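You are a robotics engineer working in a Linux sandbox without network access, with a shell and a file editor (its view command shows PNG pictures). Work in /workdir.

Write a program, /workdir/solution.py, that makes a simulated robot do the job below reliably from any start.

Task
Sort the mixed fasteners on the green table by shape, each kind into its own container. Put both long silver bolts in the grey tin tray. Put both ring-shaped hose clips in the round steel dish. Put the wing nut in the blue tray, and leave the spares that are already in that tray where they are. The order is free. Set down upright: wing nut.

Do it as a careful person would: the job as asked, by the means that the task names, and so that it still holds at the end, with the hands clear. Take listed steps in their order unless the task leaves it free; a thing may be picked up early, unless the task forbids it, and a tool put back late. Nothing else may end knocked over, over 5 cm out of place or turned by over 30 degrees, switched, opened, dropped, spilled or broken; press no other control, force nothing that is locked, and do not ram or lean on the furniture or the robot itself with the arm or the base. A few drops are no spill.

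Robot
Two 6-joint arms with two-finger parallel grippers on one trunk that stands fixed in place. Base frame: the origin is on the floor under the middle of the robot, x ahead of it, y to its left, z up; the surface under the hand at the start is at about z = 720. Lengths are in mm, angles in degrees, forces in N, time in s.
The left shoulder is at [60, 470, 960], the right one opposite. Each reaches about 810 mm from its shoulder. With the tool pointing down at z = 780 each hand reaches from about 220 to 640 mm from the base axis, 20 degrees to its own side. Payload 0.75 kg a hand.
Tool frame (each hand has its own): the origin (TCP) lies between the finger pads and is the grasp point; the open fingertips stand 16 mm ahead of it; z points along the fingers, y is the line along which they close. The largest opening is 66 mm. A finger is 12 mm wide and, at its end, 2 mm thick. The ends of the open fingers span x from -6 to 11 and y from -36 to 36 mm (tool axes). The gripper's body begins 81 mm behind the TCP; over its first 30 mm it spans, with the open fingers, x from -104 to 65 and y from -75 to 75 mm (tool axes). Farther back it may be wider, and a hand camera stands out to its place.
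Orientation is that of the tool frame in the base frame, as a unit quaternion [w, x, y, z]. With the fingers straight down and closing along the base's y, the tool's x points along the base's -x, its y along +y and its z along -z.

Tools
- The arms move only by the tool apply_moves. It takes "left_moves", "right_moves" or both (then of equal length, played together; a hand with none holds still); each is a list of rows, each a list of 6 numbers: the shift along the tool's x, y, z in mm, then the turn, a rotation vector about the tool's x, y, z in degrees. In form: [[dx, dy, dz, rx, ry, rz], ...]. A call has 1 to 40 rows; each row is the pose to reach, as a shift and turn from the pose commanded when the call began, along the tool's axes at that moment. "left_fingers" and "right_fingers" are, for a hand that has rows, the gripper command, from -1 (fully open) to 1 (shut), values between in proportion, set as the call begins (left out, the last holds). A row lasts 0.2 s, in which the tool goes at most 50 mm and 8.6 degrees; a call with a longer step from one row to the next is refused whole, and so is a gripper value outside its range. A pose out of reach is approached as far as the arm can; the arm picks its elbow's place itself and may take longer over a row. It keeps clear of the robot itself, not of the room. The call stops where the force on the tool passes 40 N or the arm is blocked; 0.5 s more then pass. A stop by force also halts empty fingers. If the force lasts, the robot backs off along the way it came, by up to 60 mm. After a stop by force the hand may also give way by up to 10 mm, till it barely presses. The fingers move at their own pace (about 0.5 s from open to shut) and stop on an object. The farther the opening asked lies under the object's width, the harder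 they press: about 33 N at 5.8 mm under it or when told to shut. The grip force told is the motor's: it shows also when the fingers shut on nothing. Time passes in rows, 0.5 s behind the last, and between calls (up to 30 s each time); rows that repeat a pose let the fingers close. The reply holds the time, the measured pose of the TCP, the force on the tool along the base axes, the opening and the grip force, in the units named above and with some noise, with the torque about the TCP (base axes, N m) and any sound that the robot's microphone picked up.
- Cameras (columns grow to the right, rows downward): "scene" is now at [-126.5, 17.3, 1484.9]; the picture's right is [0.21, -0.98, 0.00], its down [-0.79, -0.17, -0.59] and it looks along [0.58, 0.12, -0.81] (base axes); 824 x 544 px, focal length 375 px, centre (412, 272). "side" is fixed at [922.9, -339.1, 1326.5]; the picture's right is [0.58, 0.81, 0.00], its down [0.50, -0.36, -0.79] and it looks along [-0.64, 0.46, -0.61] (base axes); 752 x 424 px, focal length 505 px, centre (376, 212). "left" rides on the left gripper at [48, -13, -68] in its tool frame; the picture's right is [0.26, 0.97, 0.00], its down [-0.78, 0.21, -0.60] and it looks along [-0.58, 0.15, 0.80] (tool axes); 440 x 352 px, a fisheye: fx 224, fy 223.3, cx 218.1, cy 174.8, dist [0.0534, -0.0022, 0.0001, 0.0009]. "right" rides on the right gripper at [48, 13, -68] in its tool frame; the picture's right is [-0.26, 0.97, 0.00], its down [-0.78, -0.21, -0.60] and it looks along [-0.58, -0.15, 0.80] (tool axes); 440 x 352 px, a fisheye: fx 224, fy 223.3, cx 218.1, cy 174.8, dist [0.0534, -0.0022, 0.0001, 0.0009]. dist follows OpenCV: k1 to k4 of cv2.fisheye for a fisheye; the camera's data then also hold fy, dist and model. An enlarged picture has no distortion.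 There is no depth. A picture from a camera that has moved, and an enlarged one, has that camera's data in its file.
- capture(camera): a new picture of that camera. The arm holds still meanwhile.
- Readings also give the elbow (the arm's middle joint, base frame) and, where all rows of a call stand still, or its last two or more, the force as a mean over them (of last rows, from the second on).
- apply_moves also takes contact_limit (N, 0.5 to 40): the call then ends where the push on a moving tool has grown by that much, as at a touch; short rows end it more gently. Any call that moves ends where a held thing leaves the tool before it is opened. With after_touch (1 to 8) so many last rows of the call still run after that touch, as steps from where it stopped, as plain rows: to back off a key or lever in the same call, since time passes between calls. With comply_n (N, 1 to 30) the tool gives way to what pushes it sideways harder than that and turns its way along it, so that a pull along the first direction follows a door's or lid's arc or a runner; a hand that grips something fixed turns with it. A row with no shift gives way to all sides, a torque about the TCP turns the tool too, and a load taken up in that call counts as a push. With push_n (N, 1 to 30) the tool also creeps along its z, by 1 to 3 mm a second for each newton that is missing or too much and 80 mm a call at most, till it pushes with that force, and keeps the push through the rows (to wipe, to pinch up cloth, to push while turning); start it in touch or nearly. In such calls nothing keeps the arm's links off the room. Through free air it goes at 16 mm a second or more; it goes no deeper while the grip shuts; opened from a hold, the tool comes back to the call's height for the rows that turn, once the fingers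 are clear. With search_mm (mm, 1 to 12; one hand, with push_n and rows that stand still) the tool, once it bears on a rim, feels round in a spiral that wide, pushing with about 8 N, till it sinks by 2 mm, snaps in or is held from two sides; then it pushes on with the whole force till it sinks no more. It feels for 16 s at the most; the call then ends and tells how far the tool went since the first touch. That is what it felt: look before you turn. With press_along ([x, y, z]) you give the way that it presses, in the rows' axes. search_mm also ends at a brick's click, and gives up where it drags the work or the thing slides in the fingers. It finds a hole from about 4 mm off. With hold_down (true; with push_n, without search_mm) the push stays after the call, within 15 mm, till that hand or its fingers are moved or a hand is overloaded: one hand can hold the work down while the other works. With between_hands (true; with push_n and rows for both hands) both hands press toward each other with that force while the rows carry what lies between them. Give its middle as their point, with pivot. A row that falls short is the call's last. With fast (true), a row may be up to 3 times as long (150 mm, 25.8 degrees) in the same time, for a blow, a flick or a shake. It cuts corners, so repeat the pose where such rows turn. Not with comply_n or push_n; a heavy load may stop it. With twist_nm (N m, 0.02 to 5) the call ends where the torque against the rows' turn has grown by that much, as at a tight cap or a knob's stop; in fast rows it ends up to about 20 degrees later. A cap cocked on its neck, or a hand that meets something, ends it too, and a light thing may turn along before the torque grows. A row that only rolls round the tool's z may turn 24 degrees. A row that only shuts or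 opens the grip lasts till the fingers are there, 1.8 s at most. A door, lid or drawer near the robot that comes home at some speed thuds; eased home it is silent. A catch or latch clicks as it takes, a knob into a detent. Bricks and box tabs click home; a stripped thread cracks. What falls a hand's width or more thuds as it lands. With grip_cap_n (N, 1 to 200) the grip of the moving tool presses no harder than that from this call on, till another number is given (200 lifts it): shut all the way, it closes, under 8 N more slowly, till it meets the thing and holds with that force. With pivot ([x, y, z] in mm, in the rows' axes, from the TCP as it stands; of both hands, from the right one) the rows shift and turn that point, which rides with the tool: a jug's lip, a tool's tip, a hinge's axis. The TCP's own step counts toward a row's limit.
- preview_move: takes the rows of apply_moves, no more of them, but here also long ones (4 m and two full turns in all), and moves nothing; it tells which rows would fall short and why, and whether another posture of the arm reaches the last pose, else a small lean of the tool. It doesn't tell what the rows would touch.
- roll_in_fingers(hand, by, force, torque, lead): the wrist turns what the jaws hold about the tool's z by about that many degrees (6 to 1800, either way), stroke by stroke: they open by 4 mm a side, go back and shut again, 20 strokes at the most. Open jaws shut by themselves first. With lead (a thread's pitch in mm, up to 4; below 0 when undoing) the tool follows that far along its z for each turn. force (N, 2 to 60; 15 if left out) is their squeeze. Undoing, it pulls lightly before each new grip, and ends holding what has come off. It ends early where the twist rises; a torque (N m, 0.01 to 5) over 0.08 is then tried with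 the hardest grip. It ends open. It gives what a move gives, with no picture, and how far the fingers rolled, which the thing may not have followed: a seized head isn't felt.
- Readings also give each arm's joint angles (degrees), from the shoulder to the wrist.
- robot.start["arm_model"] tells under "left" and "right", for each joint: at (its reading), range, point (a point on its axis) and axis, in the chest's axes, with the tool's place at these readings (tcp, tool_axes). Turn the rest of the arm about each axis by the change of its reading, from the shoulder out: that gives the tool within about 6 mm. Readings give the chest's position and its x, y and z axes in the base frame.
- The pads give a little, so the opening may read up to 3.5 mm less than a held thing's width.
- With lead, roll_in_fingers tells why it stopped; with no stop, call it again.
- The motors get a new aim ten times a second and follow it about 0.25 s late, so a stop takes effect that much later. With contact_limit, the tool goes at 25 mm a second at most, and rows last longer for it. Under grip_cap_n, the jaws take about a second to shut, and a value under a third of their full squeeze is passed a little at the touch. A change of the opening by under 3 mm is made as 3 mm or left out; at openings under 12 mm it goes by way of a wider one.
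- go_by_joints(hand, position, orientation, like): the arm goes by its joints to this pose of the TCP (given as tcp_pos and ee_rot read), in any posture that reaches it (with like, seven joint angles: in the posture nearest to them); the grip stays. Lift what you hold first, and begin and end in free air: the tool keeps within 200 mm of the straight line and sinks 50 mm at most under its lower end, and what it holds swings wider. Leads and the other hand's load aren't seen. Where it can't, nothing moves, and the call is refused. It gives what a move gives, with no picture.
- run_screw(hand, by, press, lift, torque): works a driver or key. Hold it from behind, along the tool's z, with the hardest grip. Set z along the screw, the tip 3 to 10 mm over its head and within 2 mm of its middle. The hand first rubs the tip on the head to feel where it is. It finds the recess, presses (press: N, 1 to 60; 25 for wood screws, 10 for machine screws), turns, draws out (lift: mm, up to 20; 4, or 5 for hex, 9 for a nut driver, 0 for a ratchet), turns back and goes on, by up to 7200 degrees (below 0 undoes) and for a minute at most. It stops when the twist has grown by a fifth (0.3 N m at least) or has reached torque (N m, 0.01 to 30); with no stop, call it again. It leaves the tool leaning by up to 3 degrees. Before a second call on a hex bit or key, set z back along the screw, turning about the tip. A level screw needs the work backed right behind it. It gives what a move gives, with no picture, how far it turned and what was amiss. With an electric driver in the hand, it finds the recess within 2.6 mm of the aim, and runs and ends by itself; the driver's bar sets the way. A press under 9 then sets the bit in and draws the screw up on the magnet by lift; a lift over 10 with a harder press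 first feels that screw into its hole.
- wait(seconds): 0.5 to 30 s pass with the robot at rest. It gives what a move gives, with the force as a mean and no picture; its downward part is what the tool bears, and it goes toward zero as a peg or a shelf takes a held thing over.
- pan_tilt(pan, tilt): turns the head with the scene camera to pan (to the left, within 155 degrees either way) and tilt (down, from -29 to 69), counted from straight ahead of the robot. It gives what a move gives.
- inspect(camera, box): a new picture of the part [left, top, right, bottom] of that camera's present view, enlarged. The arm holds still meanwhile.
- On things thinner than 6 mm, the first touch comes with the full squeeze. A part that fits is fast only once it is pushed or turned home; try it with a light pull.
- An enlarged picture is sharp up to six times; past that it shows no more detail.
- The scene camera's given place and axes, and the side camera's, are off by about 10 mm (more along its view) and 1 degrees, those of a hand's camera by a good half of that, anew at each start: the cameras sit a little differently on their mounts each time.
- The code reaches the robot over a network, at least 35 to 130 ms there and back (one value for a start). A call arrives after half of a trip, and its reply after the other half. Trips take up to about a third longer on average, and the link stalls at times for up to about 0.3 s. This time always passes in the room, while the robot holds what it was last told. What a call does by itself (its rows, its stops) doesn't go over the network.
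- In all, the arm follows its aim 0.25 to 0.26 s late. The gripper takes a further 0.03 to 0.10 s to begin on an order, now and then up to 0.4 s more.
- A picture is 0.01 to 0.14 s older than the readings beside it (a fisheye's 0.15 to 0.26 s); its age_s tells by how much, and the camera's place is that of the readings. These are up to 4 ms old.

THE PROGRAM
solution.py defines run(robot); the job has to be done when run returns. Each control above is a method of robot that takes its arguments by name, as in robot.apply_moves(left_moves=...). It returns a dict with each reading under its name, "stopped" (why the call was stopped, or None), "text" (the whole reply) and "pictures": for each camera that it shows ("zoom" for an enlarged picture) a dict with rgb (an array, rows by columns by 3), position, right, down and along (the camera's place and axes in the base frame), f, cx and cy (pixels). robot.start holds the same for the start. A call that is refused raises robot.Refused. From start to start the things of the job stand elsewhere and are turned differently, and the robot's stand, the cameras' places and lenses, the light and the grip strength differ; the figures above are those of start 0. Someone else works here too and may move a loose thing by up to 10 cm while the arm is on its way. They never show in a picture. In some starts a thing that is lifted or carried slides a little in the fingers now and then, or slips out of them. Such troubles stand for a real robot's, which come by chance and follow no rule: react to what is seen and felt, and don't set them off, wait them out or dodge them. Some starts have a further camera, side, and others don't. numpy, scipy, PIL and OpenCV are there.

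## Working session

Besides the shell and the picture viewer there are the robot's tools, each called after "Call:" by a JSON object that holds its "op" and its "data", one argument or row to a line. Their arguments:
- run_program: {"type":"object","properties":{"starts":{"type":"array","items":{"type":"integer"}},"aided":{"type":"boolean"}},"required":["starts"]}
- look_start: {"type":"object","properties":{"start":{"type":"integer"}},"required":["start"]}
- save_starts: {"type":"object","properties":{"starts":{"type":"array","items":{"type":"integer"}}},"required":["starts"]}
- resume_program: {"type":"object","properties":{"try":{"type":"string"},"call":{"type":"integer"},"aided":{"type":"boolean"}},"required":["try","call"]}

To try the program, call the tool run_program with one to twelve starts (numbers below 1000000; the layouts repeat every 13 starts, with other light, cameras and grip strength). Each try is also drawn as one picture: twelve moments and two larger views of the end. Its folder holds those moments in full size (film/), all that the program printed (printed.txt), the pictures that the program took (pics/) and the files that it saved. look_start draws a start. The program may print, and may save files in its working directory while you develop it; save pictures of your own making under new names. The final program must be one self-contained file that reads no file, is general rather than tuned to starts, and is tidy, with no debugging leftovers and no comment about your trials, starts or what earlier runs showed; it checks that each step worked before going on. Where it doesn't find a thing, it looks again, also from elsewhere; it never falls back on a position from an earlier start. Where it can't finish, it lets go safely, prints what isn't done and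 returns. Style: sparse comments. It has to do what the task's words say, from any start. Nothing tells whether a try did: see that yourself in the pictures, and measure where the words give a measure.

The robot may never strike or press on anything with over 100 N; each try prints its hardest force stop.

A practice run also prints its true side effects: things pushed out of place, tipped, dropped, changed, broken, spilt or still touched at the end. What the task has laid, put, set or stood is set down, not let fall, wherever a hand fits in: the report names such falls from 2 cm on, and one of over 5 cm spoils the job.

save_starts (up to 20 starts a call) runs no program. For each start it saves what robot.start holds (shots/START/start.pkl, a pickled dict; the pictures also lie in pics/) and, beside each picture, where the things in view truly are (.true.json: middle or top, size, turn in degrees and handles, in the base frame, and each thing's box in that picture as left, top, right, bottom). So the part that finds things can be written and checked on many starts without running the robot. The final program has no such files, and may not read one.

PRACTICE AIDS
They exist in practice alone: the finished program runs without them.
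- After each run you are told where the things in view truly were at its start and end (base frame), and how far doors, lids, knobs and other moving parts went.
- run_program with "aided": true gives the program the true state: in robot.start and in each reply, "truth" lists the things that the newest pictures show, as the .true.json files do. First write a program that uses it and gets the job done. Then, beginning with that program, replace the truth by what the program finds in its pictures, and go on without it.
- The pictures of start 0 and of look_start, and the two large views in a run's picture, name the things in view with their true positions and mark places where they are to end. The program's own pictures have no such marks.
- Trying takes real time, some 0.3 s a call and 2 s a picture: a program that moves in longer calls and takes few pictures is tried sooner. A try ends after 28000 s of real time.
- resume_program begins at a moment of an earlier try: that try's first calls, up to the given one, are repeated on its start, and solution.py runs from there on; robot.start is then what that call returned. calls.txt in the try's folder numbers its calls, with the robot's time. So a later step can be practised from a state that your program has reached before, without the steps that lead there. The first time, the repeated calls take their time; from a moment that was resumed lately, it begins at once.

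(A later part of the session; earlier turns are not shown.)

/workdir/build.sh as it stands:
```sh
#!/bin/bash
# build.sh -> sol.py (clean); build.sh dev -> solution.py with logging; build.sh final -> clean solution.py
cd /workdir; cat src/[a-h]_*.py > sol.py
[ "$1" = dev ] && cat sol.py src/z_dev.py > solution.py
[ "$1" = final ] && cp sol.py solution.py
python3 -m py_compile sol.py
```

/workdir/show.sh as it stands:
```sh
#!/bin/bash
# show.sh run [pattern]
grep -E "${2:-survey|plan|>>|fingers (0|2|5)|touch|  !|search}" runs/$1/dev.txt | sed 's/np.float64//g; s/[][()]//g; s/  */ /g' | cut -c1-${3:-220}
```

Call:
{"op": "run_program", "data": {
  "starts": [149,150,151,152,153,154],
  "aided": true
}}

```text
start 149: the program ran to its end; ended at 291 s after 238 calls; force stops 0; side effects: none; picture: runs/035_start149/film.png
truly, at the start (base frame, mm): bolt middle [320.0, -180.0, 729.0], turned 0.0 degrees; tin scrap tray middle [430.0, -130.0, 731.0], turned 90.0 degrees; bolt middle [333.0, 27.0, 729.0], turned -37.0 degrees; hose clip middle [297.0, 248.0, 726.0], turned 92.0 degrees; steel parts dish middle [418.0, 265.0, 741.0], turned 177.0 degrees; hose clip middle [412.0, 43.0, 726.0], turned 144.0 degrees; wing nut middle [359.0, -28.0, 730.0], turned -6.0 degrees; blue spares tray middle [616.0, 86.0, 731.0], turned 131.0 degrees; spark plug middle [532.0, -118.0, 728.0], turned 160.0 degrees; clear glass fuse middle [515.0, -240.0, 723.0], turned 110.0 degrees; blown glass fuse middle [545.0, -200.0, 723.0], turned 55.0 degrees; copper wire reel middle [603.0, -97.0, 744.0], turned 100.0 degrees; insulating tape middle [595.0, -215.0, 729.0], turned 90.0 degrees; solder reel middle [600.0, -280.0, 733.0], turned 120.0 degrees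; flux pot lid middle [635.0, -155.0, 723.0], turned 90.0 degrees; yellow spare coil middle [596.0, 67.0, 733.0], turned 125.0 degrees
truly, at the end (base frame, mm): bolt middle [432.0, -104.0, 731.0], turned 29.0 degrees; tin scrap tray middle [430.0, -130.0, 731.0], turned 90.0 degrees; bolt middle [431.0, -157.0, 731.0], turned -142.0 degrees; hose clip middle [408.0, 284.0, 740.0], turned 85.0 degrees; steel parts dish middle [418.0, 265.0, 741.0], turned 177.0 degrees; hose clip middle [417.0, 228.0, 740.0], turned 178.0 degrees; wing nut middle [570.0, 107.0, 732.0], turned -30.0 degrees; blue spares tray middle [616.0, 86.0, 731.0], turned 131.0 degrees; multimeter dial middle [568.0, 435.0, 751.0], turned to -0.0 degrees (shut -48.0, open 48.0); pliers middle [532.0, -368.0, 728.0], turned 102.0 degrees; pink multimeter middle [565.0, 435.0, 738.0], turned 90.0 degrees; clear glass fuse middle [515.0, -240.0, 723.0], turned 110.0 degrees; red test probe middle [575.0, 540.0, 725.0], turned 180.0 degrees; black test probe middle [575.0, 335.0, 725.0], turned -180.0 degrees; top left parts cabinet drawer middle [524.0, 811.0, 968.0], slid to 0.0 (shut 0.0, open 125.0); solder reel middle [600.0, -280.0, 733.0], turned 120.0 degrees
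truly, parts that move: multimeter dial turns from -48 (shut) to 48 (open) degrees: -0 at the start, -0 to -0 on the way, -0 at the end; top left parts cabinet drawer slides from 0 (shut) to 125 (open) mm: 0 at the start, 0 to 0 on the way, 0 at the end
the bolt is not below the fingers
All parts are in their containers.

start 150: the program ran to its end; ended at 258 s after 223 calls; force stops 0; side effects: none; picture: runs/035_start150/film.png
truly, at the start (base frame, mm): bolt middle [255.0, -123.0, 729.0], turned -86.0 degrees; tin scrap tray middle [399.0, -158.0, 731.0], turned -55.0 degrees; bolt middle [292.0, -42.0, 729.0], turned -107.0 degrees; hose clip middle [271.0, 66.0, 726.0], turned -10.0 degrees; steel parts dish middle [368.0, 367.0, 741.0], turned -140.0 degrees; hose clip middle [390.0, 116.0, 726.0], turned -179.0 degrees; wing nut middle [396.0, 174.0, 730.0], turned 125.0 degrees; blue spares tray middle [635.0, 113.0, 731.0], turned -122.0 degrees; spare fibre washer middle [580.0, 85.0, 722.0], turned -92.0 degrees; spare fibre washer middle [615.0, 137.0, 722.0], turned -130.0 degrees; black test probe middle [575.0, 385.0, 725.0], turned -180.0 degrees; yellow spare coil middle [659.0, 100.0, 733.0], turned -128.0 degrees; spark plug middle [532.0, -68.0, 728.0], turned 160.0 degrees; blue spare coil middle [688.0, 145.0, 733.0], turned -114.0 degrees; multimeter dial middle [568.0, 485.0, 751.0], turned to -0.0 degrees (shut -48.0, open 48.0); clear glass fuse middle [515.0, -190.0, 723.0], turned 110.0 degrees
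truly, at the end (base frame, mm): bolt middle [412.0, -177.0, 731.0], turned -102.0 degrees; tin scrap tray middle [400.0, -157.0, 731.0], turned -55.0 degrees; bolt middle [388.0, -141.0, 731.0], turned -132.0 degrees; hose clip middle [346.0, 350.0, 740.0], turned 54.0 degrees; steel parts dish middle [368.0, 367.0, 741.0], turned -140.0 degrees; hose clip middle [393.0, 374.0, 740.0], turned -124.0 degrees; wing nut middle [609.0, 99.0, 732.0], turned 139.0 degrees; blue spares tray middle [635.0, 113.0, 731.0], turned -122.0 degrees; multimeter dial middle [568.0, 485.0, 751.0], turned to -0.0 degrees (shut -48.0, open 48.0); pliers middle [532.0, -318.0, 728.0], turned 102.0 degrees; pink multimeter middle [565.0, 485.0, 738.0], turned 90.0 degrees; black test probe middle [575.0, 385.0, 725.0], turned -180.0 degrees; clear glass fuse middle [515.0, -190.0, 723.0], turned 110.0 degrees; red test probe middle [575.0, 590.0, 725.0], turned 180.0 degrees
truly, parts that move: multimeter dial turns from -48 (shut) to 48 (open) degrees: -0 at the start, -0 to -0 on the way, -0 at the end
All parts are in their containers.

start 151: the program ran to its end; ended at 291 s after 237 calls; force stops 0; side effects: none; picture: runs/035_start151/film.png
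truly, at the start (base frame, mm): bolt middle [319.0, -143.0, 729.0], turned 82.0 degrees; tin scrap tray middle [429.0, -202.0, 731.0], turned -177.0 degrees; bolt middle [420.0, -15.0, 729.0], turned 180.0 degrees; hose clip middle [338.0, 75.0, 726.0], turned -149.0 degrees; steel parts dish middle [398.0, 229.0, 741.0], turned -108.0 degrees; hose clip middle [423.0, 41.0, 726.0], turned 91.0 degrees; wing nut middle [246.0, 25.0, 730.0], turned -30.0 degrees; blue spares tray middle [597.0, 52.0, 731.0], turned 94.0 degrees; spark plug middle [532.0, -118.0, 728.0], turned 160.0 degrees; clear glass fuse middle [515.0, -240.0, 723.0], turned 110.0 degrees; blown glass fuse middle [545.0, -200.0, 723.0], turned 55.0 degrees; copper wire reel middle [603.0, -97.0, 744.0], turned 100.0 degrees; insulating tape middle [595.0, -215.0, 729.0], turned 90.0 degrees; blue spare coil middle [573.0, -5.0, 733.0], turned 102.0 degrees; solder reel middle [600.0, -280.0, 733.0], turned 120.0 degrees; flux pot lid middle [635.0, -155.0, 723.0], turned 90.0 degrees
truly, at the end (base frame, mm): bolt middle [407.0, -203.0, 731.0], turned 69.0 degrees; tin scrap tray middle [429.0, -202.0, 731.0], turned -177.0 degrees; bolt middle [449.0, -205.0, 731.0], turned -142.0 degrees; hose clip middle [418.0, 233.0, 740.0], turned -130.0 degrees; steel parts dish middle [398.0, 229.0, 741.0], turned -108.0 degrees; hose clip middle [373.0, 209.0, 740.0], turned 67.0 degrees; wing nut middle [571.0, 98.0, 732.0], turned -171.0 degrees; blue spares tray middle [597.0, 52.0, 731.0], turned 94.0 degrees; pliers middle [532.0, -368.0, 728.0], turned 102.0 degrees; multimeter dial middle [568.0, 435.0, 751.0], turned to -0.0 degrees (shut -48.0, open 48.0); pink multimeter middle [565.0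, 435.0, 738.0], turned 90.0 degrees; clear glass fuse middle [515.0, -240.0, 723.0], turned 110.0 degrees; black test probe middle [575.0, 335.0, 725.0], turned -180.0 degrees; red test probe middle [575.0, 540.0, 725.0], turned 180.0 degrees; solder reel middle [600.0, -280.0, 733.0], turned 120.0 degrees; blown glass fuse middle [545.0, -200.0, 723.0], turned 55.0 degrees
truly, parts that move: multimeter dial turns from -48 (shut) to 48 (open) degrees: -0 at the start, -0 to -0 on the way, -0 at the end
the bolt is not below the fingers
All parts are in their containers.

start 152: the program ran to its end; ended at 253 s after 218 calls; force stops 0; side effects: none; picture: runs/035_start152/film.png
truly, at the start (base frame, mm): bolt middle [330.0, -25.0, 729.0], turned -176.0 degrees; tin scrap tray middle [388.0, -162.0, 731.0], turned -75.0 degrees; bolt middle [506.0, -51.0, 729.0], turned 95.0 degrees; hose clip middle [373.0, 123.0, 726.0], turned 0.0 degrees; steel parts dish middle [428.0, 287.0, 741.0], turned -1.0 degrees; hose clip middle [483.0, 127.0, 726.0], turned 130.0 degrees; wing nut middle [266.0, 157.0, 730.0], turned -11.0 degrees; blue spares tray middle [650.0, 173.0, 731.0], turned -77.0 degrees; spark plug middle [582.0, -67.0, 728.0], turned 160.0 degrees; clear glass fuse middle [565.0, -190.0, 723.0], turned 110.0 degrees; blown glass fuse middle [595.0, -150.0, 723.0], turned 55.0 degrees; spare fibre washer middle [602.0, 224.0, 722.0], turned -90.0 degrees; copper wire reel middle [653.0, -47.0, 744.0], turned 100.0 degrees; blue spare coil middle [665.0, 233.0, 733.0], turned -70.0 degrees; insulating tape middle [645.0, -165.0, 729.0], turned 90.0 degrees; spare fibre washer middle [647.0, 159.0, 722.0], turned 27.0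 degrees
truly, at the end (base frame, mm): bolt middle [383.0, -142.0, 731.0], turned -152.0 degrees; tin scrap tray middle [388.0, -162.0, 731.0], turned -75.0 degrees; bolt middle [393.0, -182.0, 731.0], turned 58.0 degrees; hose clip middle [408.0, 280.0, 740.0], turned 43.0 degrees; steel parts dish middle [428.0, 287.0, 741.0], turned 0.0 degrees; hose clip middle [453.0, 307.0, 740.0], turned 125.0 degrees; wing nut middle [631.0, 222.0, 732.0], turned -150.0 degrees; blue spares tray middle [650.0, 173.0, 731.0], turned -77.0 degrees; multimeter dial middle [618.0, 485.0, 751.0], turned to -0.0 degrees (shut -48.0, open 48.0); pliers middle [582.0, -317.0, 728.0], turned 102.0 degrees; pink multimeter middle [615.0, 485.0, 738.0], turned 90.0 degrees
truly, parts that move: multimeter dial turns from -48 (shut) to 48 (open) degrees: -0 at the start, -0 to -0 on the way, -0 at the end
All parts are in their containers.

start 153: the program ran to its end; ended at 287 s after 249 calls; force stops 0; side effects: none; picture: runs/035_start153/film.png
truly, at the start (base frame, mm): bolt middle [229.0, -95.0, 729.0], turned 70.0 degrees; tin scrap tray middle [355.0, -216.0, 731.0], turned -125.0 degrees; bolt middle [433.0, -75.0, 729.0], turned -77.0 degrees; hose clip middle [383.0, 167.0, 726.0], turned -104.0 degrees; steel parts dish middle [378.0, 296.0, 741.0], turned 77.0 degrees; hose clip middle [290.0, 39.0, 726.0], turned -173.0 degrees; wing nut middle [259.0, 123.0, 730.0], turned -13.0 degrees; blue spares tray middle [628.0, 78.0, 731.0], turned -139.0 degrees; spare fibre washer middle [406.0, 26.0, 720.0], turned 20.0 degrees; spark plug middle [532.0, -117.0, 728.0], turned 160.0 degrees; black test probe middle [575.0, 335.0, 725.0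], turned -180.0 degrees; clear glass fuse middle [515.0, -240.0, 723.0], turned 110.0 degrees; multimeter dial middle [568.0, 435.0, 751.0], turned to -0.0 degrees (shut -48.0, open 48.0); spare fibre washer middle [614.0, 107.0, 722.0], turned -146.0 degrees; blown glass fuse middle [545.0, -200.0, 723.0], turned 55.0 degrees; pink multimeter middle [565.0, 435.0, 738.0], turned 90.0 degrees
truly, at the end (base frame, mm): bolt middle [367.0, -200.0, 731.0], turned 33.0 degrees; tin scrap tray middle [355.0, -216.0, 731.0], turned -125.0 degrees; bolt middle [339.0, -237.0, 731.0], turned 179.0 degrees; hose clip middle [352.0, 277.0, 740.0], turned -60.0 degrees; steel parts dish middle [378.0, 296.0, 741.0], turned 77.0 degrees; hose clip middle [403.0, 298.0, 740.0], turned -141.0 degrees; wing nut middle [592.0, 61.0, 732.0], turned 121.0 degrees; blue spares tray middle [628.0, 78.0, 731.0], turned -139.0 degrees; pliers middle [532.0, -367.0, 728.0], turned 102.0 degrees; multimeter dial middle [568.0, 435.0, 751.0], turned to -0.0 degrees (shut -48.0, open 48.0); pink multimeter middle [565.0, 435.0, 738.0], turned 90.0 degrees; clear glass fuse middle [515.0, -240.0, 723.0], turned 110.0 degrees; black test probe middle [575.0, 335.0, 725.0], turned -180.0 degrees; red test probe middle [575.0, 540.0, 725.0], turned -180.0 degrees; solder reel middle [600.0, -280.0, 733.0], turned 120.0 degrees; blown glass fuse middle [545.0, -200.0, 723.0], turned 55.0 degrees
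truly, parts that move: multimeter dial turns from -48 (shut) to 48 (open) degrees: -0 at the start, -0 to -0 on the way, -0 at the end; top left parts cabinet drawer slides from 0 (shut) to 125 (open) mm: 0 at the start, 0 to 0 on the way, 0 at the end
the bolt is not where it was
All parts are in their containers.

start 154: the program ran to its end; ended at 297 s after 243 calls; force stops 0; side effects: none; picture: runs/035_start154/film.png
truly, at the start (base frame, mm): bolt middle [271.0, -87.0, 729.0], turned -179.0 degrees; tin scrap tray middle [433.0, -146.0, 731.0], turned 40.0 degrees; bolt middle [454.0, 44.0, 729.0], turned 15.0 degrees; hose clip middle [293.0, 91.0, 726.0], turned 153.0 degrees; steel parts dish middle [448.0, 303.0, 741.0], turned -171.0 degrees; hose clip middle [428.0, 100.0, 726.0], turned 96.0 degrees; wing nut middle [395.0, 191.0, 730.0], turned -29.0 degrees; blue spares tray middle [662.0, 150.0, 731.0], turned 176.0 degrees; spark plug middle [582.0, -68.0, 728.0], turned 160.0 degrees; clear glass fuse middle [565.0, -190.0, 723.0], turned 110.0 degrees; blown glass fuse middle [595.0, -150.0, 723.0], turned 55.0 degrees; black test probe middle [625.0, 385.0, 725.0], turned -180.0 degrees; multimeter dial middle [618.0, 485.0, 751.0], turned to -0.0 degrees (shut -48.0, open 48.0); pink multimeter middle [615.0, 485.0, 738.0], turned 90.0 degrees; copper wire reel middle [653.0, -47.0, 744.0], turned 100.0 degrees; insulating tape middle [645.0, -165.0, 729.0], turned 90.0 degrees
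truly, at the end (base frame, mm): bolt middle [415.0, -161.0, 731.0], turned 157.0 degrees; tin scrap tray middle [433.0, -146.0, 731.0], turned 40.0 degrees; bolt middle [442.0, -137.0, 729.0], turned -2.0 degrees; hose clip middle [456.0, 269.0, 740.0], turned -152.0 degrees; steel parts dish middle [448.0, 303.0, 741.0], turned -171.0 degrees; hose clip middle [431.0, 318.0, 740.0], turned 96.0 degrees; wing nut middle [618.0, 160.0, 732.0], turned -31.0 degrees; blue spares tray middle [663.0, 150.0, 731.0], turned 176.0 degrees; multimeter dial middle [618.0, 485.0, 751.0], turned to -0.0 degrees (shut -48.0, open 48.0); pliers middle [582.0, -318.0, 728.0], turned 102.0 degrees; pink multimeter middle [615.0, 485.0, 738.0], turned 90.0 degrees; black test probe middle [625.0, 385.0, 725.0], turned -180.0 degrees
truly, parts that move: multimeter dial turns from -48 (shut) to 48 (open) degrees: -0 at the start, -0 to -0 on the way, -0 at the end
 stopped in row 5 (right hand): the held thing left the tool
All parts are in their containers.
```

```bash
cd /workdir; for r in 035_start149 035_start151 035_start154; do echo == $r; ./show.sh $r 'survey|plan|>>|  !|search' 230; done
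```

```text
== 035_start149
survey 24 t22 'bolt', 320., -189., 0.21, 'bolt', 333., 17., 0.21, 'hose', 290., 238., 0.4, 'hose', 408., 30., 0.24, 'wing', 357., -37., 0.27 in 429., -139., 417., 256., 616., 77.
 plan hose clip left 8 290. 238. 7. -10. 0. 0. 402. 277. 21. -25. 0. 0. lift 54. 54.
survey 66 t80 'bolt', 321., -189., 0.21, 'bolt', 333., 17., 0.21, 'hose', 408., 30., 0.24, 'wing', 357., -37., 0.27 in 'hose', 400., 275., 0.43 429., -139., 417., 256., 616., 77.
 plan bolt right 9 321. -189. 7. 3. 0. 0. 429. -112. 9. 30. 0. 0. lift 34. 34.
>> the bolt is not below the fingers; looking again
survey 80 t100 'bolt', 333., 17., 0.2, 'bolt', 390., -254., 0.19, 'hose', 408., 30., 0.25, 'wing', 357., -37., 0.27 in 'hose', 400., 275., 0.43 429., -139., 417., 256., 616., 77.
 plan bolt right 9 390. -254. 7. -1. 0. 0. 429. -112. 9. 30. 0. 0. lift 34. 34.
survey 117 t145 'bolt', 333., 17., 0.21, 'hose', 408., 30., 0.24, 'wing', 357., -37., 0.27 in 'bolt', 433., -113., 0.15, 'hose', 400., 275., 0.43 430., -139., 417., 256., 616., 77.
 plan bolt right 13 333. 17. 7. 142. 0. 0. 433. -163. 9. 40. 0. 0. lift 34. 34.
survey 158 t195 'hose', 408., 30., 0.25, 'wing', 357., -37., 0.27 in 'bolt', 427., -166., 0.33, 'bolt', 434., -113., 0.12, 'hose', 400., 275., 0.43 430., -139., 417., 256., 616., 77.
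 plan wing nut left 19 357. -37. 8. -5. 18. 0. 568. 100. 10. -30. 18. 0. lift 36. 36.
survey 195 t241 'hose', 408., 30., 0.25 in 'bolt', 424., -168., 0.33, 'bolt', 433., -113., 0.14, 'hose', 400., 275., 0.43, 'wing', 569., 98., 0.09 430., -139., 417., 256., 616., 77.
 plan hose clip left 28 408. 30. 7. -130. 0. 0. 417. 217. 21. -90. 0. 0. lift 54. 54.
survey 238 t290 in 'bolt', 427., -166., 0.3, 'bolt', 431., -110., 0.14, 'hose', 398., 273., 0.43, 'hose', 414., 216., 0.3, 'wing', 569., 98., 0.08 430., -139., 417., 256., 616., 77.
 searched in 'bolt', 427., -166., 0.3, 'bolt', 431., -110., 0.14, 'hose', 398., 273., 0.43, 'hose', 414., 216., 0.3, 'wing', 569., 98., 0.08
>> All parts are in their containers.
== 035_start151
survey 24 t22 'bolt', 429., -21., 0.21, 'bolt', 325., -149., 0.19, 'hose', 424., 35., 0.24, 'hose', 347., 66., 0.21, 'wing', 253., 20., 0.18 in 435., -207., 405., 223., 603., 47.
 plan hose clip left 7 347. 66. 7. -58. 0. 0. 429. 224. 21. -40. 0. 0. lift 54. 35.8
survey 66 t80 'bolt', 429., -21., 0.22, 'bolt', 325., -149., 0.19, 'hose', 424., 36., 0.24, 'wing', 253., 20., 0.22 in 'hose', 426., 224., 0.45 435., -207., 405., 223., 603., 47.
 plan bolt right 10 325. -149. 7. 88. 0. 0. 411. -208. 9. 70. 0. 0. lift 34. 34.
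survey 105 t127 'bolt', 428., -21., 0.22, 'hose', 424., 35., 0.25, 'wing', 253., 20., 0.19 in 'bolt', 407., -208., 0.33, 'hose', 427., 224., 0.44 435., -207., 405., 223., 603., 47.
 plan bolt right 11 428. -21. 7. 1. 0. 0. 453. -209. 9. 40. 0. 0. lift 34. 34.
>> the bolt is not below the fingers; looking again
survey 119 t148 'bolt', 339., -31., 0.19, 'hose', 424., 35., 0.23, 'wing', 253., 20., 0.2 in 'bolt', 408., -208., 0.31, 'hose', 426., 224., 0.45 435., -207., 405., 223., 603., 47.
 plan bolt right 7 339. -31. 7. 1. 0. 0. 456. -209. 9. 40. 0. 0. lift 34. 34.
survey 156 t192 'hose', 424., 35., 0.23, 'wing', 253., 20., 0.19 in 'bolt', 406., -207., 0.32, 'bolt', 454., -204., 0.22, 'hose', 426., 224., 0.46 435., -207., 405., 223., 603., 47.
 plan hose clip left 41 424. 35. 8. 27. -10. 0. 373. 205. 22. 10. -10. 0. lift 54. 54.
survey 200 t244 'wing', 253., 20., 0.21 in 'bolt', 406., -207., 0.34, 'bolt', 448., -210., 0.22, 'hose', 427., 224., 0.43, 'hose', 373., 204., 0.4 435., -207., 405., 223., 603., 47.
 plan wing nut left 39 253. 20. 8. -30. -20. 0. 576. 96. 10. -170. -20. 0. lift 48. 48.
survey 237 t291 in 'bolt', 406., -207., 0.33, 'bolt', 448., -210., 0.23, 'hose', 426., 224., 0.43, 'hose', 373., 204., 0.41, 'wing', 576., 92., 0.23 435., -207., 405., 223., 603., 47.
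 searched in 'bolt', 406., -207., 0.33, 'bolt', 448., -210., 0.23, 'hose', 426., 224., 0.43, 'hose', 373., 204., 0.41, 'wing', 576., 92., 0.23
>> All parts are in their containers.
== 035_start154
survey 24 t22 'bolt', 275., -90., 0.2, 'bolt', 458., 45., 0.16, 'hose', 293., 85., 0.35, 'hose', 425., 99., 0.31, 'wing', 396., 191., 0.26 in 438., -147., 448., 303., 665., 153.
 plan hose clip left 8 425. 99. 7. -28. 0. 0. 427. 318. 21. -20. 0. 0. lift 54. 44.5
survey 63 t77 'bolt', 275., -90., 0.2, 'bolt', 458., 45., 0.16, 'hose', 293., 85., 0.35, 'wing', 396., 191., 0.27 in 'hose', 424., 316., 0.38 438., -147., 448., 303., 665., 153.
 plan bolt right 13 275. -90. 7. 2. 0. 0. 418. -164. 9. -20. 0. 0. lift 34. 34.
survey 100 t122 'bolt', 458., 45., 0.16, 'hose', 293., 85., 0.35, 'wing', 396., 191., 0.27 in 'bolt', 424., -166., 0.26, 'hose', 424., 316., 0.38 438., -147., 448., 303., 665., 153.
 plan wing nut left 24 396. 191. 10. -29. 18. 12. 621. 164. 10. -30. 18. 0. lift 54. 36.
survey 139 t171 'bolt', 458., 45., 0.16, 'hose', 293., 85., 0.35 in 'bolt', 424., -166., 0.27, 'hose', 424., 316., 0.38, 'wing', 620., 162., -0.03 438., -147., 448., 303., 665., 153.
 plan hose clip left 28 293. 85. 7. -120. 0. 0. 460. 267. 21. -70. 0. 0. lift 54. 54.
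survey 181 t221 'bolt', 458., 45., 0.16 in 'bolt', 425., -166., 0.27, 'hose', 424., 316., 0.37, 'hose', 451., 263., 0.31, 'wing', 620., 162., -0.03 438., -147., 448., 303., 665., 153.
 plan bolt right 29 458. 45. 9. 18. 18. 12. 450. -133. 10. 0. 18. 0. lift 34. 34.
 ! 194 apply_moves stopped in row 5 right hand: the held thing left the tool; the comma 
>> the right arm did not get there: stopped in row 5 right hand: the held thing left the tool; looking again
survey 204 t249 'bolt', 491., 72., 0.19 in 'bolt', 424., -166., 0.27, 'hose', 424., 316., 0.39, 'hose', 456., 264., 0.28, 'wing', 620., 162., -0.02 438., -147., 448., 303., 665., 153.
 plan bolt right 63 491. 72. 11. -63. -20. 30. 447. -135. 10. 0. -20. 0. lift 34. 34.
survey 243 t296 in 'bolt', 424., -166., 0.22, 'bolt', 448., -134., 0.14, 'hose', 424., 315., 0.39, 'hose', 456., 265., 0.29, 'wing', 620., 162., -0.05 438., -146., 448., 303., 665., 153.
 searched in 'bolt', 424., -166., 0.22, 'bolt', 448., -134., 0.14, 'hose', 424., 315., 0.39, 'hose', 456., 265., 0.29, 'wing', 620., 162., -0.05
>> All parts are in their containers.
```

View /workdir/runs/035_start154/film.png

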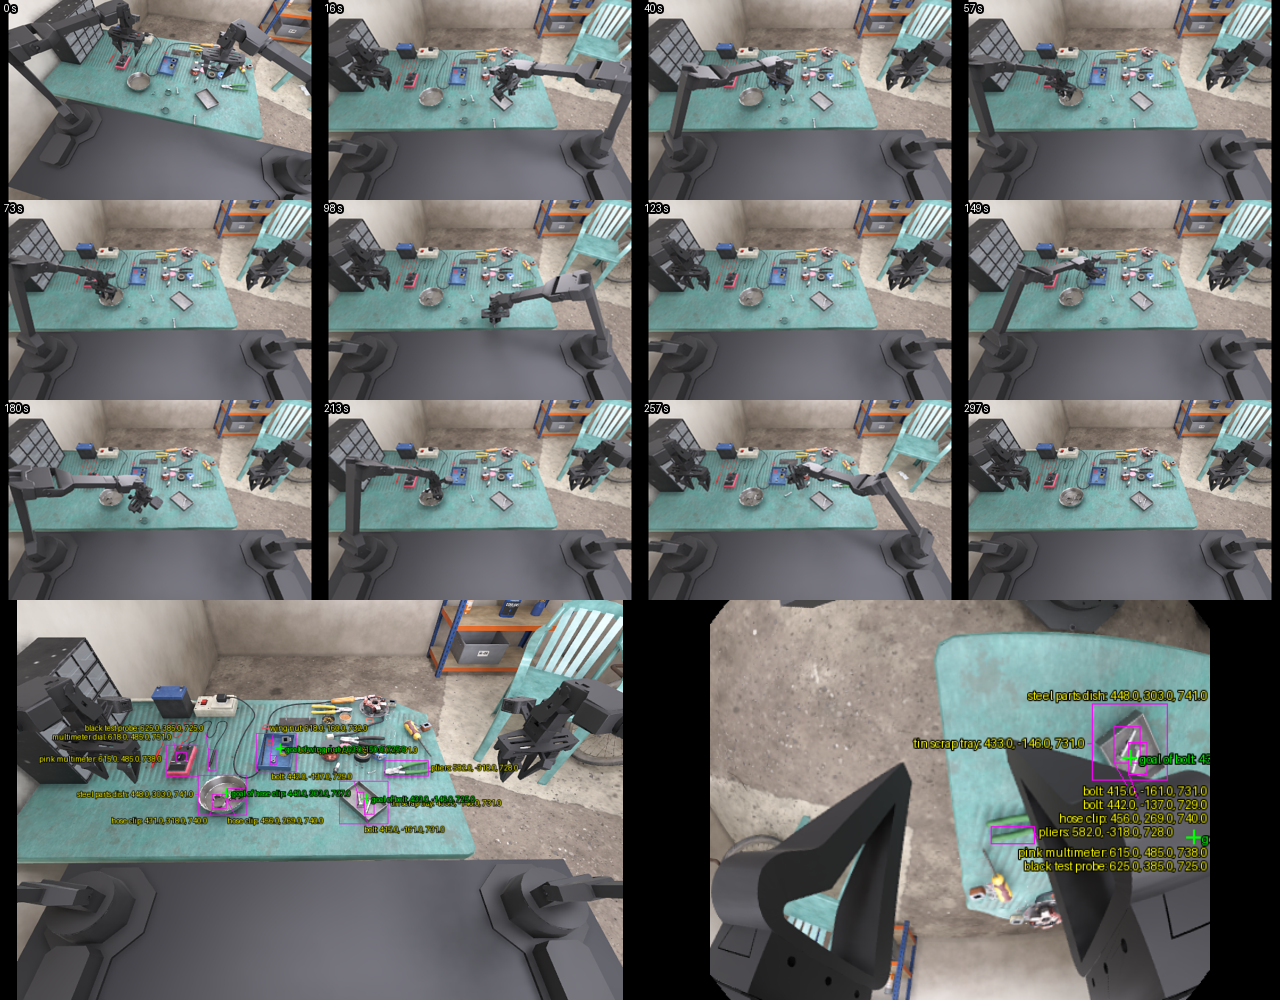

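```bash
cd /workdir; cp -r src src_bak5; ./build.sh final; wc -l solution.py; grep -nE "open\(|pickle|truth|DEV|print\(" solution.py; awk 'length>120' solution.py | wc -l; md5sum solution.py
```

```text
1722 solution.py
953:        """Take the view's measured pose as the truth."""
1706:                print(f"{trouble}; looking again")
1713:                print(trouble)
1714:        print("Not done: " + "; ".join(self.undone()) if self.undone() else "All parts are in their containers.")
0
ea8db5a012cd0332f65391d8b524c197  solution.py
```

Call:
{"op": "run_program", "data": {
  "starts": [200,201,202,203,204,205]
}}

```text
start 200: the program ran to its end; ended at 285 s after 240 calls; force stops 0; side effects: none; picture: runs/036_start200/film.png
truly, at the start (base frame, mm): bolt middle [219.0, -11.0, 729.0], turned 92.0 degrees; tin scrap tray middle [339.0, -226.0, 731.0], turned 138.0 degrees; bolt middle [439.0, -32.0, 729.0], turned -32.0 degrees; hose clip middle [318.0, 101.0, 726.0], turned -93.0 degrees; steel parts dish middle [385.0, 259.0, 741.0], turned -6.0 degrees; hose clip middle [409.0, 132.0, 726.0], turned -104.0 degrees; wing nut middle [341.0, -38.0, 730.0], turned 34.0 degrees; blue spares tray middle [580.0, 72.0, 732.0], turned -120.0 degrees; black test probe middle [575.0, 335.0, 725.0], turned -180.0 degrees; spare fibre washer middle [558.0, 95.0, 724.0], turned -127.0 degrees; spark plug middle [532.0, -118.0, 728.0], turned 160.0 degrees; multimeter dial middle [568.0, 435.0, 751.0], turned to -0.0 degrees (shut -48.0, open 48.0); blue spare coil middle [633.0, 106.0, 734.0], turned -112.0 degrees; clear glass fuse middle [515.0, -240.0, 723.0], turned 110.0 degrees; pink multimeter middle [565.0, 435.0, 738.0],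 turned 90.0 degrees; blown glass fuse middle [545.0, -200.0, 723.0], turned 55.0 degrees
truly, at the end (base frame, mm): bolt middle [313.0, -206.0, 730.0], turned 69.0 degrees; tin scrap tray middle [339.0, -226.0, 731.0], turned 138.0 degrees; bolt middle [363.0, -240.0, 731.0], turned 18.0 degrees; hose clip middle [397.0, 232.0, 740.0], turned -108.0 degrees; steel parts dish middle [385.0, 259.0, 741.0], turned -6.0 degrees; hose clip middle [383.0, 285.0, 740.0], turned -122.0 degrees; wing nut middle [548.0, 53.0, 732.0], turned 140.0 degrees; blue spares tray middle [580.0, 72.0, 731.0], turned -120.0 degrees; multimeter dial middle [568.0, 435.0, 751.0], turned to -0.0 degrees (shut -48.0, open 48.0); pliers middle [532.0, -368.0, 728.0], turned 102.0 degrees; pink multimeter middle [565.0, 435.0, 738.0], turned 90.0 degrees; clear glass fuse middle [515.0, -240.0, 723.0], turned 110.0 degrees; red test probe middle [575.0, 540.0, 725.0], turned 180.0 degrees; black test probe middle [575.0, 335.0, 725.0], turned -180.0 degrees; solder reel middle [600.0, -280.0, 733.0], turned 120.0 degrees; top left parts cabinet drawer middle [524.0, 811.0, 968.0], slid to 0.0 (shut 0.0, open 125.0)
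truly, parts that move: multimeter dial turns from -48 (shut) to 48 (open) degrees: -0 at the start, -0 to -0 on the way, -0 at the end; top left parts cabinet drawer slides from 0 (shut) to 125 (open) mm: 0 at the start, 0 to 0 on the way, 0 at the end
All parts are in their containers.

start 201: the program ran to its end; ended at 268 s after 235 calls; force stops 0; side effects: none; picture: runs/036_start201/film.png
truly, at the start (base frame, mm): bolt middle [320.0, -180.0, 729.0], turned 0.0 degrees; tin scrap tray middle [430.0, -130.0, 731.0], turned 90.0 degrees; bolt middle [333.0, 27.0, 729.0], turned -37.0 degrees; hose clip middle [297.0, 248.0, 726.0], turned 92.0 degrees; steel parts dish middle [418.0, 265.0, 741.0], turned 177.0 degrees; hose clip middle [412.0, 43.0, 726.0], turned 144.0 degrees; wing nut middle [359.0, -28.0, 730.0], turned -6.0 degrees; blue spares tray middle [616.0, 87.0, 731.0], turned 131.0 degrees; black test probe middle [575.0, 335.0, 725.0], turned -180.0 degrees; multimeter dial middle [568.0, 435.0, 751.0], turned to -0.0 degrees (shut -48.0, open 48.0); pink multimeter middle [565.0, 435.0, 738.0], turned 90.0 degrees; yellow spare coil middle [596.0, 67.0, 733.0], turned 125.0 degrees; spare fibre washer middle [645.0, 100.0, 722.0], turned 124.0 degrees; spark plug middle [532.0, -117.0, 728.0], turned 160.0 degrees; red test probe middle [575.0, 540.0, 725.0], turned -180.0 degrees; blue spare coil middle [631.0, 26.0, 733.0], turned 140.0 degrees
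truly, at the end (base frame, mm): bolt middle [431.0, -103.0, 731.0], turned 29.0 degrees; tin scrap tray middle [430.0, -130.0, 731.0], turned 90.0 degrees; bolt middle [434.0, -154.0, 731.0], turned -141.0 degrees; hose clip middle [406.0, 286.0, 740.0], turned 76.0 degrees; steel parts dish middle [418.0, 265.0, 741.0], turned 177.0 degrees; hose clip middle [427.0, 229.0, 740.0], turned 167.0 degrees; wing nut middle [569.0, 108.0, 732.0], turned -30.0 degrees; blue spares tray middle [616.0, 86.0, 731.0], turned 131.0 degrees; multimeter dial middle [568.0, 435.0, 751.0], turned to -0.0 degrees (shut -48.0, open 48.0); pliers middle [532.0, -367.0, 728.0], turned 102.0 degrees; pink multimeter middle [565.0, 435.0, 738.0], turned 90.0 degrees; clear glass fuse middle [515.0, -240.0, 723.0], turned 110.0 degrees; black test probe middle [575.0, 335.0, 725.0], turned -180.0 degrees; red test probe middle [575.0, 540.0, 725.0], turned -180.0 degrees; solder reel middle [600.0, -280.0, 733.0], turned 120.0 degrees; top left parts cabinet drawer middle [524.0, 811.0, 968.0], slid to 0.0 (shut 0.0, open 125.0)
truly, parts that move: multimeter dial turns from -48 (shut) to 48 (open) degrees: -0 at the start, -0 to -0 on the way, -0 at the end; top left parts cabinet drawer slides from 0 (shut) to 125 (open) mm: 0 at the start, 0 to 0 on the way, 0 at the end
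All parts are in their containers.

start 202: the program ran to its end; ended at 308 s after 254 calls; force stops 0; side effects: none; picture: runs/036_start202/film.png
truly, at the start (base frame, mm): bolt middle [255.0, -123.0, 729.0], turned -86.0 degrees; tin scrap tray middle [399.0, -158.0, 731.0], turned -55.0 degrees; bolt middle [292.0, -42.0, 729.0], turned -107.0 degrees; hose clip middle [271.0, 66.0, 726.0], turned -10.0 degrees; steel parts dish middle [368.0, 367.0, 741.0], turned -140.0 degrees; hose clip middle [390.0, 116.0, 726.0], turned -179.0 degrees; wing nut middle [396.0, 174.0, 730.0], turned 125.0 degrees; blue spares tray middle [635.0, 113.0, 731.0], turned -122.0 degrees; spare fibre washer middle [580.0, 85.0, 722.0], turned -92.0 degrees; spare fibre washer middle [615.0, 137.0, 722.0], turned -130.0 degrees; black test probe middle [575.0, 385.0, 725.0], turned -180.0 degrees; yellow spare coil middle [659.0, 100.0, 733.0], turned -128.0 degrees; spark plug middle [532.0, -68.0, 728.0], turned 160.0 degrees; blue spare coil middle [688.0, 145.0, 733.0], turned -114.0 degrees; copper wire reel middle [603.0, -47.0, 744.0], turned 100.0 degrees; multimeter dial middle [568.0, 485.0, 751.0], turned to -0.0 degrees (shut -48.0, open 48.0)
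truly, at the end (base frame, mm): bolt middle [405.0, -177.0, 729.0], turned -102.0 degrees; tin scrap tray middle [399.0, -158.0, 731.0], turned -55.0 degrees; bolt middle [386.0, -135.0, 731.0], turned -122.0 degrees; hose clip middle [343.0, 352.0, 740.0], turned 57.0 degrees; steel parts dish middle [368.0, 367.0, 741.0], turned -140.0 degrees; hose clip middle [397.0, 371.0, 740.0], turned -132.0 degrees; wing nut middle [644.0, 159.0, 732.0], turned 151.0 degrees; blue spares tray middle [635.0, 113.0, 731.0], turned -123.0 degrees; multimeter dial middle [568.0, 485.0, 751.0], turned to -0.0 degrees (shut -48.0, open 48.0); pliers middle [532.0, -318.0, 728.0], turned 102.0 degrees; pink multimeter middle [565.0, 485.0, 738.0], turned 90.0 degrees; black test probe middle [575.0, 385.0, 725.0], turned -180.0 degrees; clear glass fuse middle [515.0, -190.0, 723.0], turned 110.0 degrees; red test probe middle [575.0, 590.0, 725.0], turned 180.0 degrees
truly, parts that move: multimeter dial turns from -48 (shut) to 48 (open) degrees: -0 at the start, -0 to -0 on the way, -0 at the end
the bolt is not below the fingers; looking again
All parts are in their containers.

start 203: the program ran to its end; ended at 286 s after 231 calls; force stops 0; side effects: none; picture: runs/036_start203/film.png
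truly, at the start (base frame, mm): bolt middle [319.0, -143.0, 729.0], turned 82.0 degrees; tin scrap tray middle [429.0, -202.0, 731.0], turned -177.0 degrees; bolt middle [420.0, -15.0, 729.0], turned 180.0 degrees; hose clip middle [338.0, 75.0, 726.0], turned -149.0 degrees; steel parts dish middle [398.0, 229.0, 741.0], turned -108.0 degrees; hose clip middle [423.0, 41.0, 726.0], turned 91.0 degrees; wing nut middle [246.0, 25.0, 730.0], turned -30.0 degrees; blue spares tray middle [597.0, 52.0, 731.0], turned 94.0 degrees; spark plug middle [532.0, -118.0, 728.0], turned 160.0 degrees; yellow spare coil middle [569.0, 48.0, 733.0], turned 88.0 degrees; clear glass fuse middle [515.0, -240.0, 723.0], turned 110.0 degrees; black test probe middle [575.0, 335.0, 725.0], turned -180.0 degrees; blown glass fuse middle [545.0, -200.0, 723.0], turned 55.0 degrees; copper wire reel middle [603.0, -97.0, 744.0], turned 100.0 degrees; blue spare coil middle [573.0, -5.0, 733.0], turned 102.0 degrees; multimeter dial middle [568.0, 435.0, 751.0], turned to -0.0 degrees (shut -48.0, open 48.0)
truly, at the end (base frame, mm): bolt middle [408.0, -201.0, 731.0], turned 78.0 degrees; tin scrap tray middle [429.0, -202.0, 731.0], turned -177.0 degrees; bolt middle [449.0, -200.0, 731.0], turned -131.0 degrees; hose clip middle [420.0, 241.0, 740.0], turned -113.0 degrees; steel parts dish middle [398.0, 229.0, 741.0], turned -108.0 degrees; hose clip middle [396.0, 193.0, 740.0], turned -10.0 degrees; wing nut middle [567.0, 104.0, 732.0], turned -171.0 degrees; blue spares tray middle [597.0, 52.0, 731.0], turned 94.0 degrees; multimeter dial middle [568.0, 435.0, 751.0], turned to -0.0 degrees (shut -48.0, open 48.0); pliers middle [532.0, -368.0, 728.0], turned 102.0 degrees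; pink multimeter middle [565.0, 435.0, 738.0], turned 90.0 degrees; clear glass fuse middle [515.0, -240.0, 723.0], turned 110.0 degrees; black test probe middle [575.0, 335.0, 725.0], turned -180.0 degrees; red test probe middle [575.0, 540.0, 725.0], turned 180.0 degrees; solder reel middle [600.0, -280.0, 733.0], turned 120.0 degrees; blown glass fuse middle [545.0, -200.0, 723.0], turned 55.0 degrees
truly, parts that move: multimeter dial turns from -48 (shut) to 48 (open) degrees: -0 at the start, -0 to -0 on the way, -0 at the end; top left parts cabinet drawer slides from 0 (shut) to 125 (open) mm: 0 at the start, 0 to 0 on the way, 0 at the end
the hose clip has been moved; looking again
All parts are in their containers.

start 204: the program ran to its end; ended at 504 s after 380 calls; force stops 0; side effects: none; picture: runs/036_start204/film.png
truly, at the start (base frame, mm): bolt middle [330.0, -25.0, 729.0], turned -177.0 degrees; tin scrap tray middle [388.0, -162.0, 731.0], turned -75.0 degrees; bolt middle [506.0, -51.0, 729.0], turned 95.0 degrees; hose clip middle [373.0, 123.0, 726.0], turned 0.0 degrees; steel parts dish middle [428.0, 287.0, 741.0], turned -1.0 degrees; hose clip middle [483.0, 127.0, 726.0], turned 130.0 degrees; wing nut middle [266.0, 157.0, 730.0], turned -11.0 degrees; blue spares tray middle [650.0, 173.0, 731.0], turned -77.0 degrees; spark plug middle [582.0, -68.0, 728.0], turned 160.0 degrees; clear glass fuse middle [565.0, -190.0, 723.0], turned 110.0 degrees; blown glass fuse middle [595.0, -150.0, 723.0], turned 55.0 degrees; copper wire reel middle [653.0, -47.0, 744.0], turned 100.0 degrees; insulating tape middle [645.0, -165.0, 729.0], turned 90.0 degrees; spare fibre washer middle [602.0, 224.0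, 722.0], turned -90.0 degrees; solder reel middle [650.0, -230.0, 733.0], turned 120.0 degrees
truly, at the end (base frame, mm): bolt middle [394.0, -188.0, 731.0], turned -141.0 degrees; tin scrap tray middle [388.0, -162.0, 731.0], turned -75.0 degrees; bolt middle [380.0, -138.0, 731.0], turned 48.0 degrees; hose clip middle [410.0, 279.0, 740.0], turned 46.0 degrees; steel parts dish middle [428.0, 287.0, 741.0], turned -1.0 degrees; hose clip middle [460.0, 292.0, 740.0], turned 104.0 degrees; wing nut middle [628.0, 222.0, 732.0], turned -151.0 degrees; blue spares tray middle [650.0, 173.0, 731.0], turned -78.0 degrees; multimeter dial middle [618.0, 485.0, 751.0], turned to -0.0 degrees (shut -48.0, open 48.0); pliers middle [582.0, -318.0, 728.0], turned 102.0 degrees; pink multimeter middle [615.0, 485.0, 738.0], turned 90.0 degrees; black test probe middle [625.0, 385.0, 725.0], turned -180.0 degrees
truly, parts that move: multimeter dial turns from -48 (shut) to 48 (open) degrees: -0 at the start, -0 to -0 on the way, -0 at the end
the left arm did not get there: stopped in row 7 (left hand): the held thing left the tool; looking again
All parts are in their containers.

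start 205: the program ran to its end; ended at 312 s after 262 calls; force stops 0; side effects: none; picture: runs/036_start205/film.png
truly, at the start (base frame, mm): bolt middle [229.0, -95.0, 729.0], turned 70.0 degrees; tin scrap tray middle [355.0, -216.0, 731.0], turned -125.0 degrees; bolt middle [433.0, -75.0, 729.0], turned -77.0 degrees; hose clip middle [383.0, 167.0, 726.0], turned -105.0 degrees; steel parts dish middle [378.0, 296.0, 741.0], turned 77.0 degrees; hose clip middle [290.0, 39.0, 726.0], turned -173.0 degrees; wing nut middle [259.0, 123.0, 730.0], turned -13.0 degrees; blue spares tray middle [628.0, 78.0, 731.0], turned -139.0 degrees; black test probe middle [575.0, 335.0, 725.0], turned -180.0 degrees; spare fibre washer middle [406.0, 26.0, 720.0], turned 20.0 degrees; multimeter dial middle [568.0, 435.0, 751.0], turned to -0.0 degrees (shut -48.0, open 48.0); pink multimeter middle [565.0, 435.0, 738.0], turned 90.0 degrees; spare fibre washer middle [614.0, 107.0, 722.0], turned -146.0 degrees; spark plug middle [532.0, -118.0, 728.0], turned 160.0 degrees; yellow spare coil middle [648.0, 58.0, 733.0], turned -145.0 degrees; clear glass fuse middle [515.0, -240.0, 723.0], turned 110.0 degrees
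truly, at the end (base frame, mm): bolt middle [348.0, -233.0, 731.0], turned 102.0 degrees; tin scrap tray middle [355.0, -216.0, 731.0], turned -125.0 degrees; bolt middle [372.0, -194.0, 731.0], turned -60.0 degrees; hose clip middle [375.0, 321.0, 740.0], turned -79.0 degrees; steel parts dish middle [378.0, 296.0, 741.0], turned 77.0 degrees; hose clip middle [363.0, 276.0, 740.0], turned -161.0 degrees; wing nut middle [593.0, 62.0, 732.0], turned 142.0 degrees; blue spares tray middle [628.0, 78.0, 731.0], turned -139.0 degrees; multimeter dial middle [568.0, 435.0, 751.0], turned to -0.0 degrees (shut -48.0, open 48.0); pliers middle [532.0, -368.0, 728.0], turned 102.0 degrees; pink multimeter middle [565.0, 435.0, 738.0], turned 90.0 degrees; clear glass fuse middle [515.0, -240.0, 723.0], turned 110.0 degrees; black test probe middle [575.0, 335.0, 725.0], turned -180.0 degrees; red test probe middle [575.0, 540.0, 725.0], turned 180.0 degrees; solder reel middle [600.0, -280.0, 733.0], turned 120.0 degrees; blown glass fuse middle [545.0, -200.0, 723.0], turned 55.0 degrees
truly, parts that move: multimeter dial turns from -48 (shut) to 48 (open) degrees: -0 at the start, -0 to -0 on the way, -0 at the end; top left parts cabinet drawer slides from 0 (shut) to 125 (open) mm: 0 at the start, 0 to 0 on the way, 0 at the end
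the left arm did not get there: stopped in row 5 (left hand): the held thing left the tool; looking again
All parts are in their containers.
```

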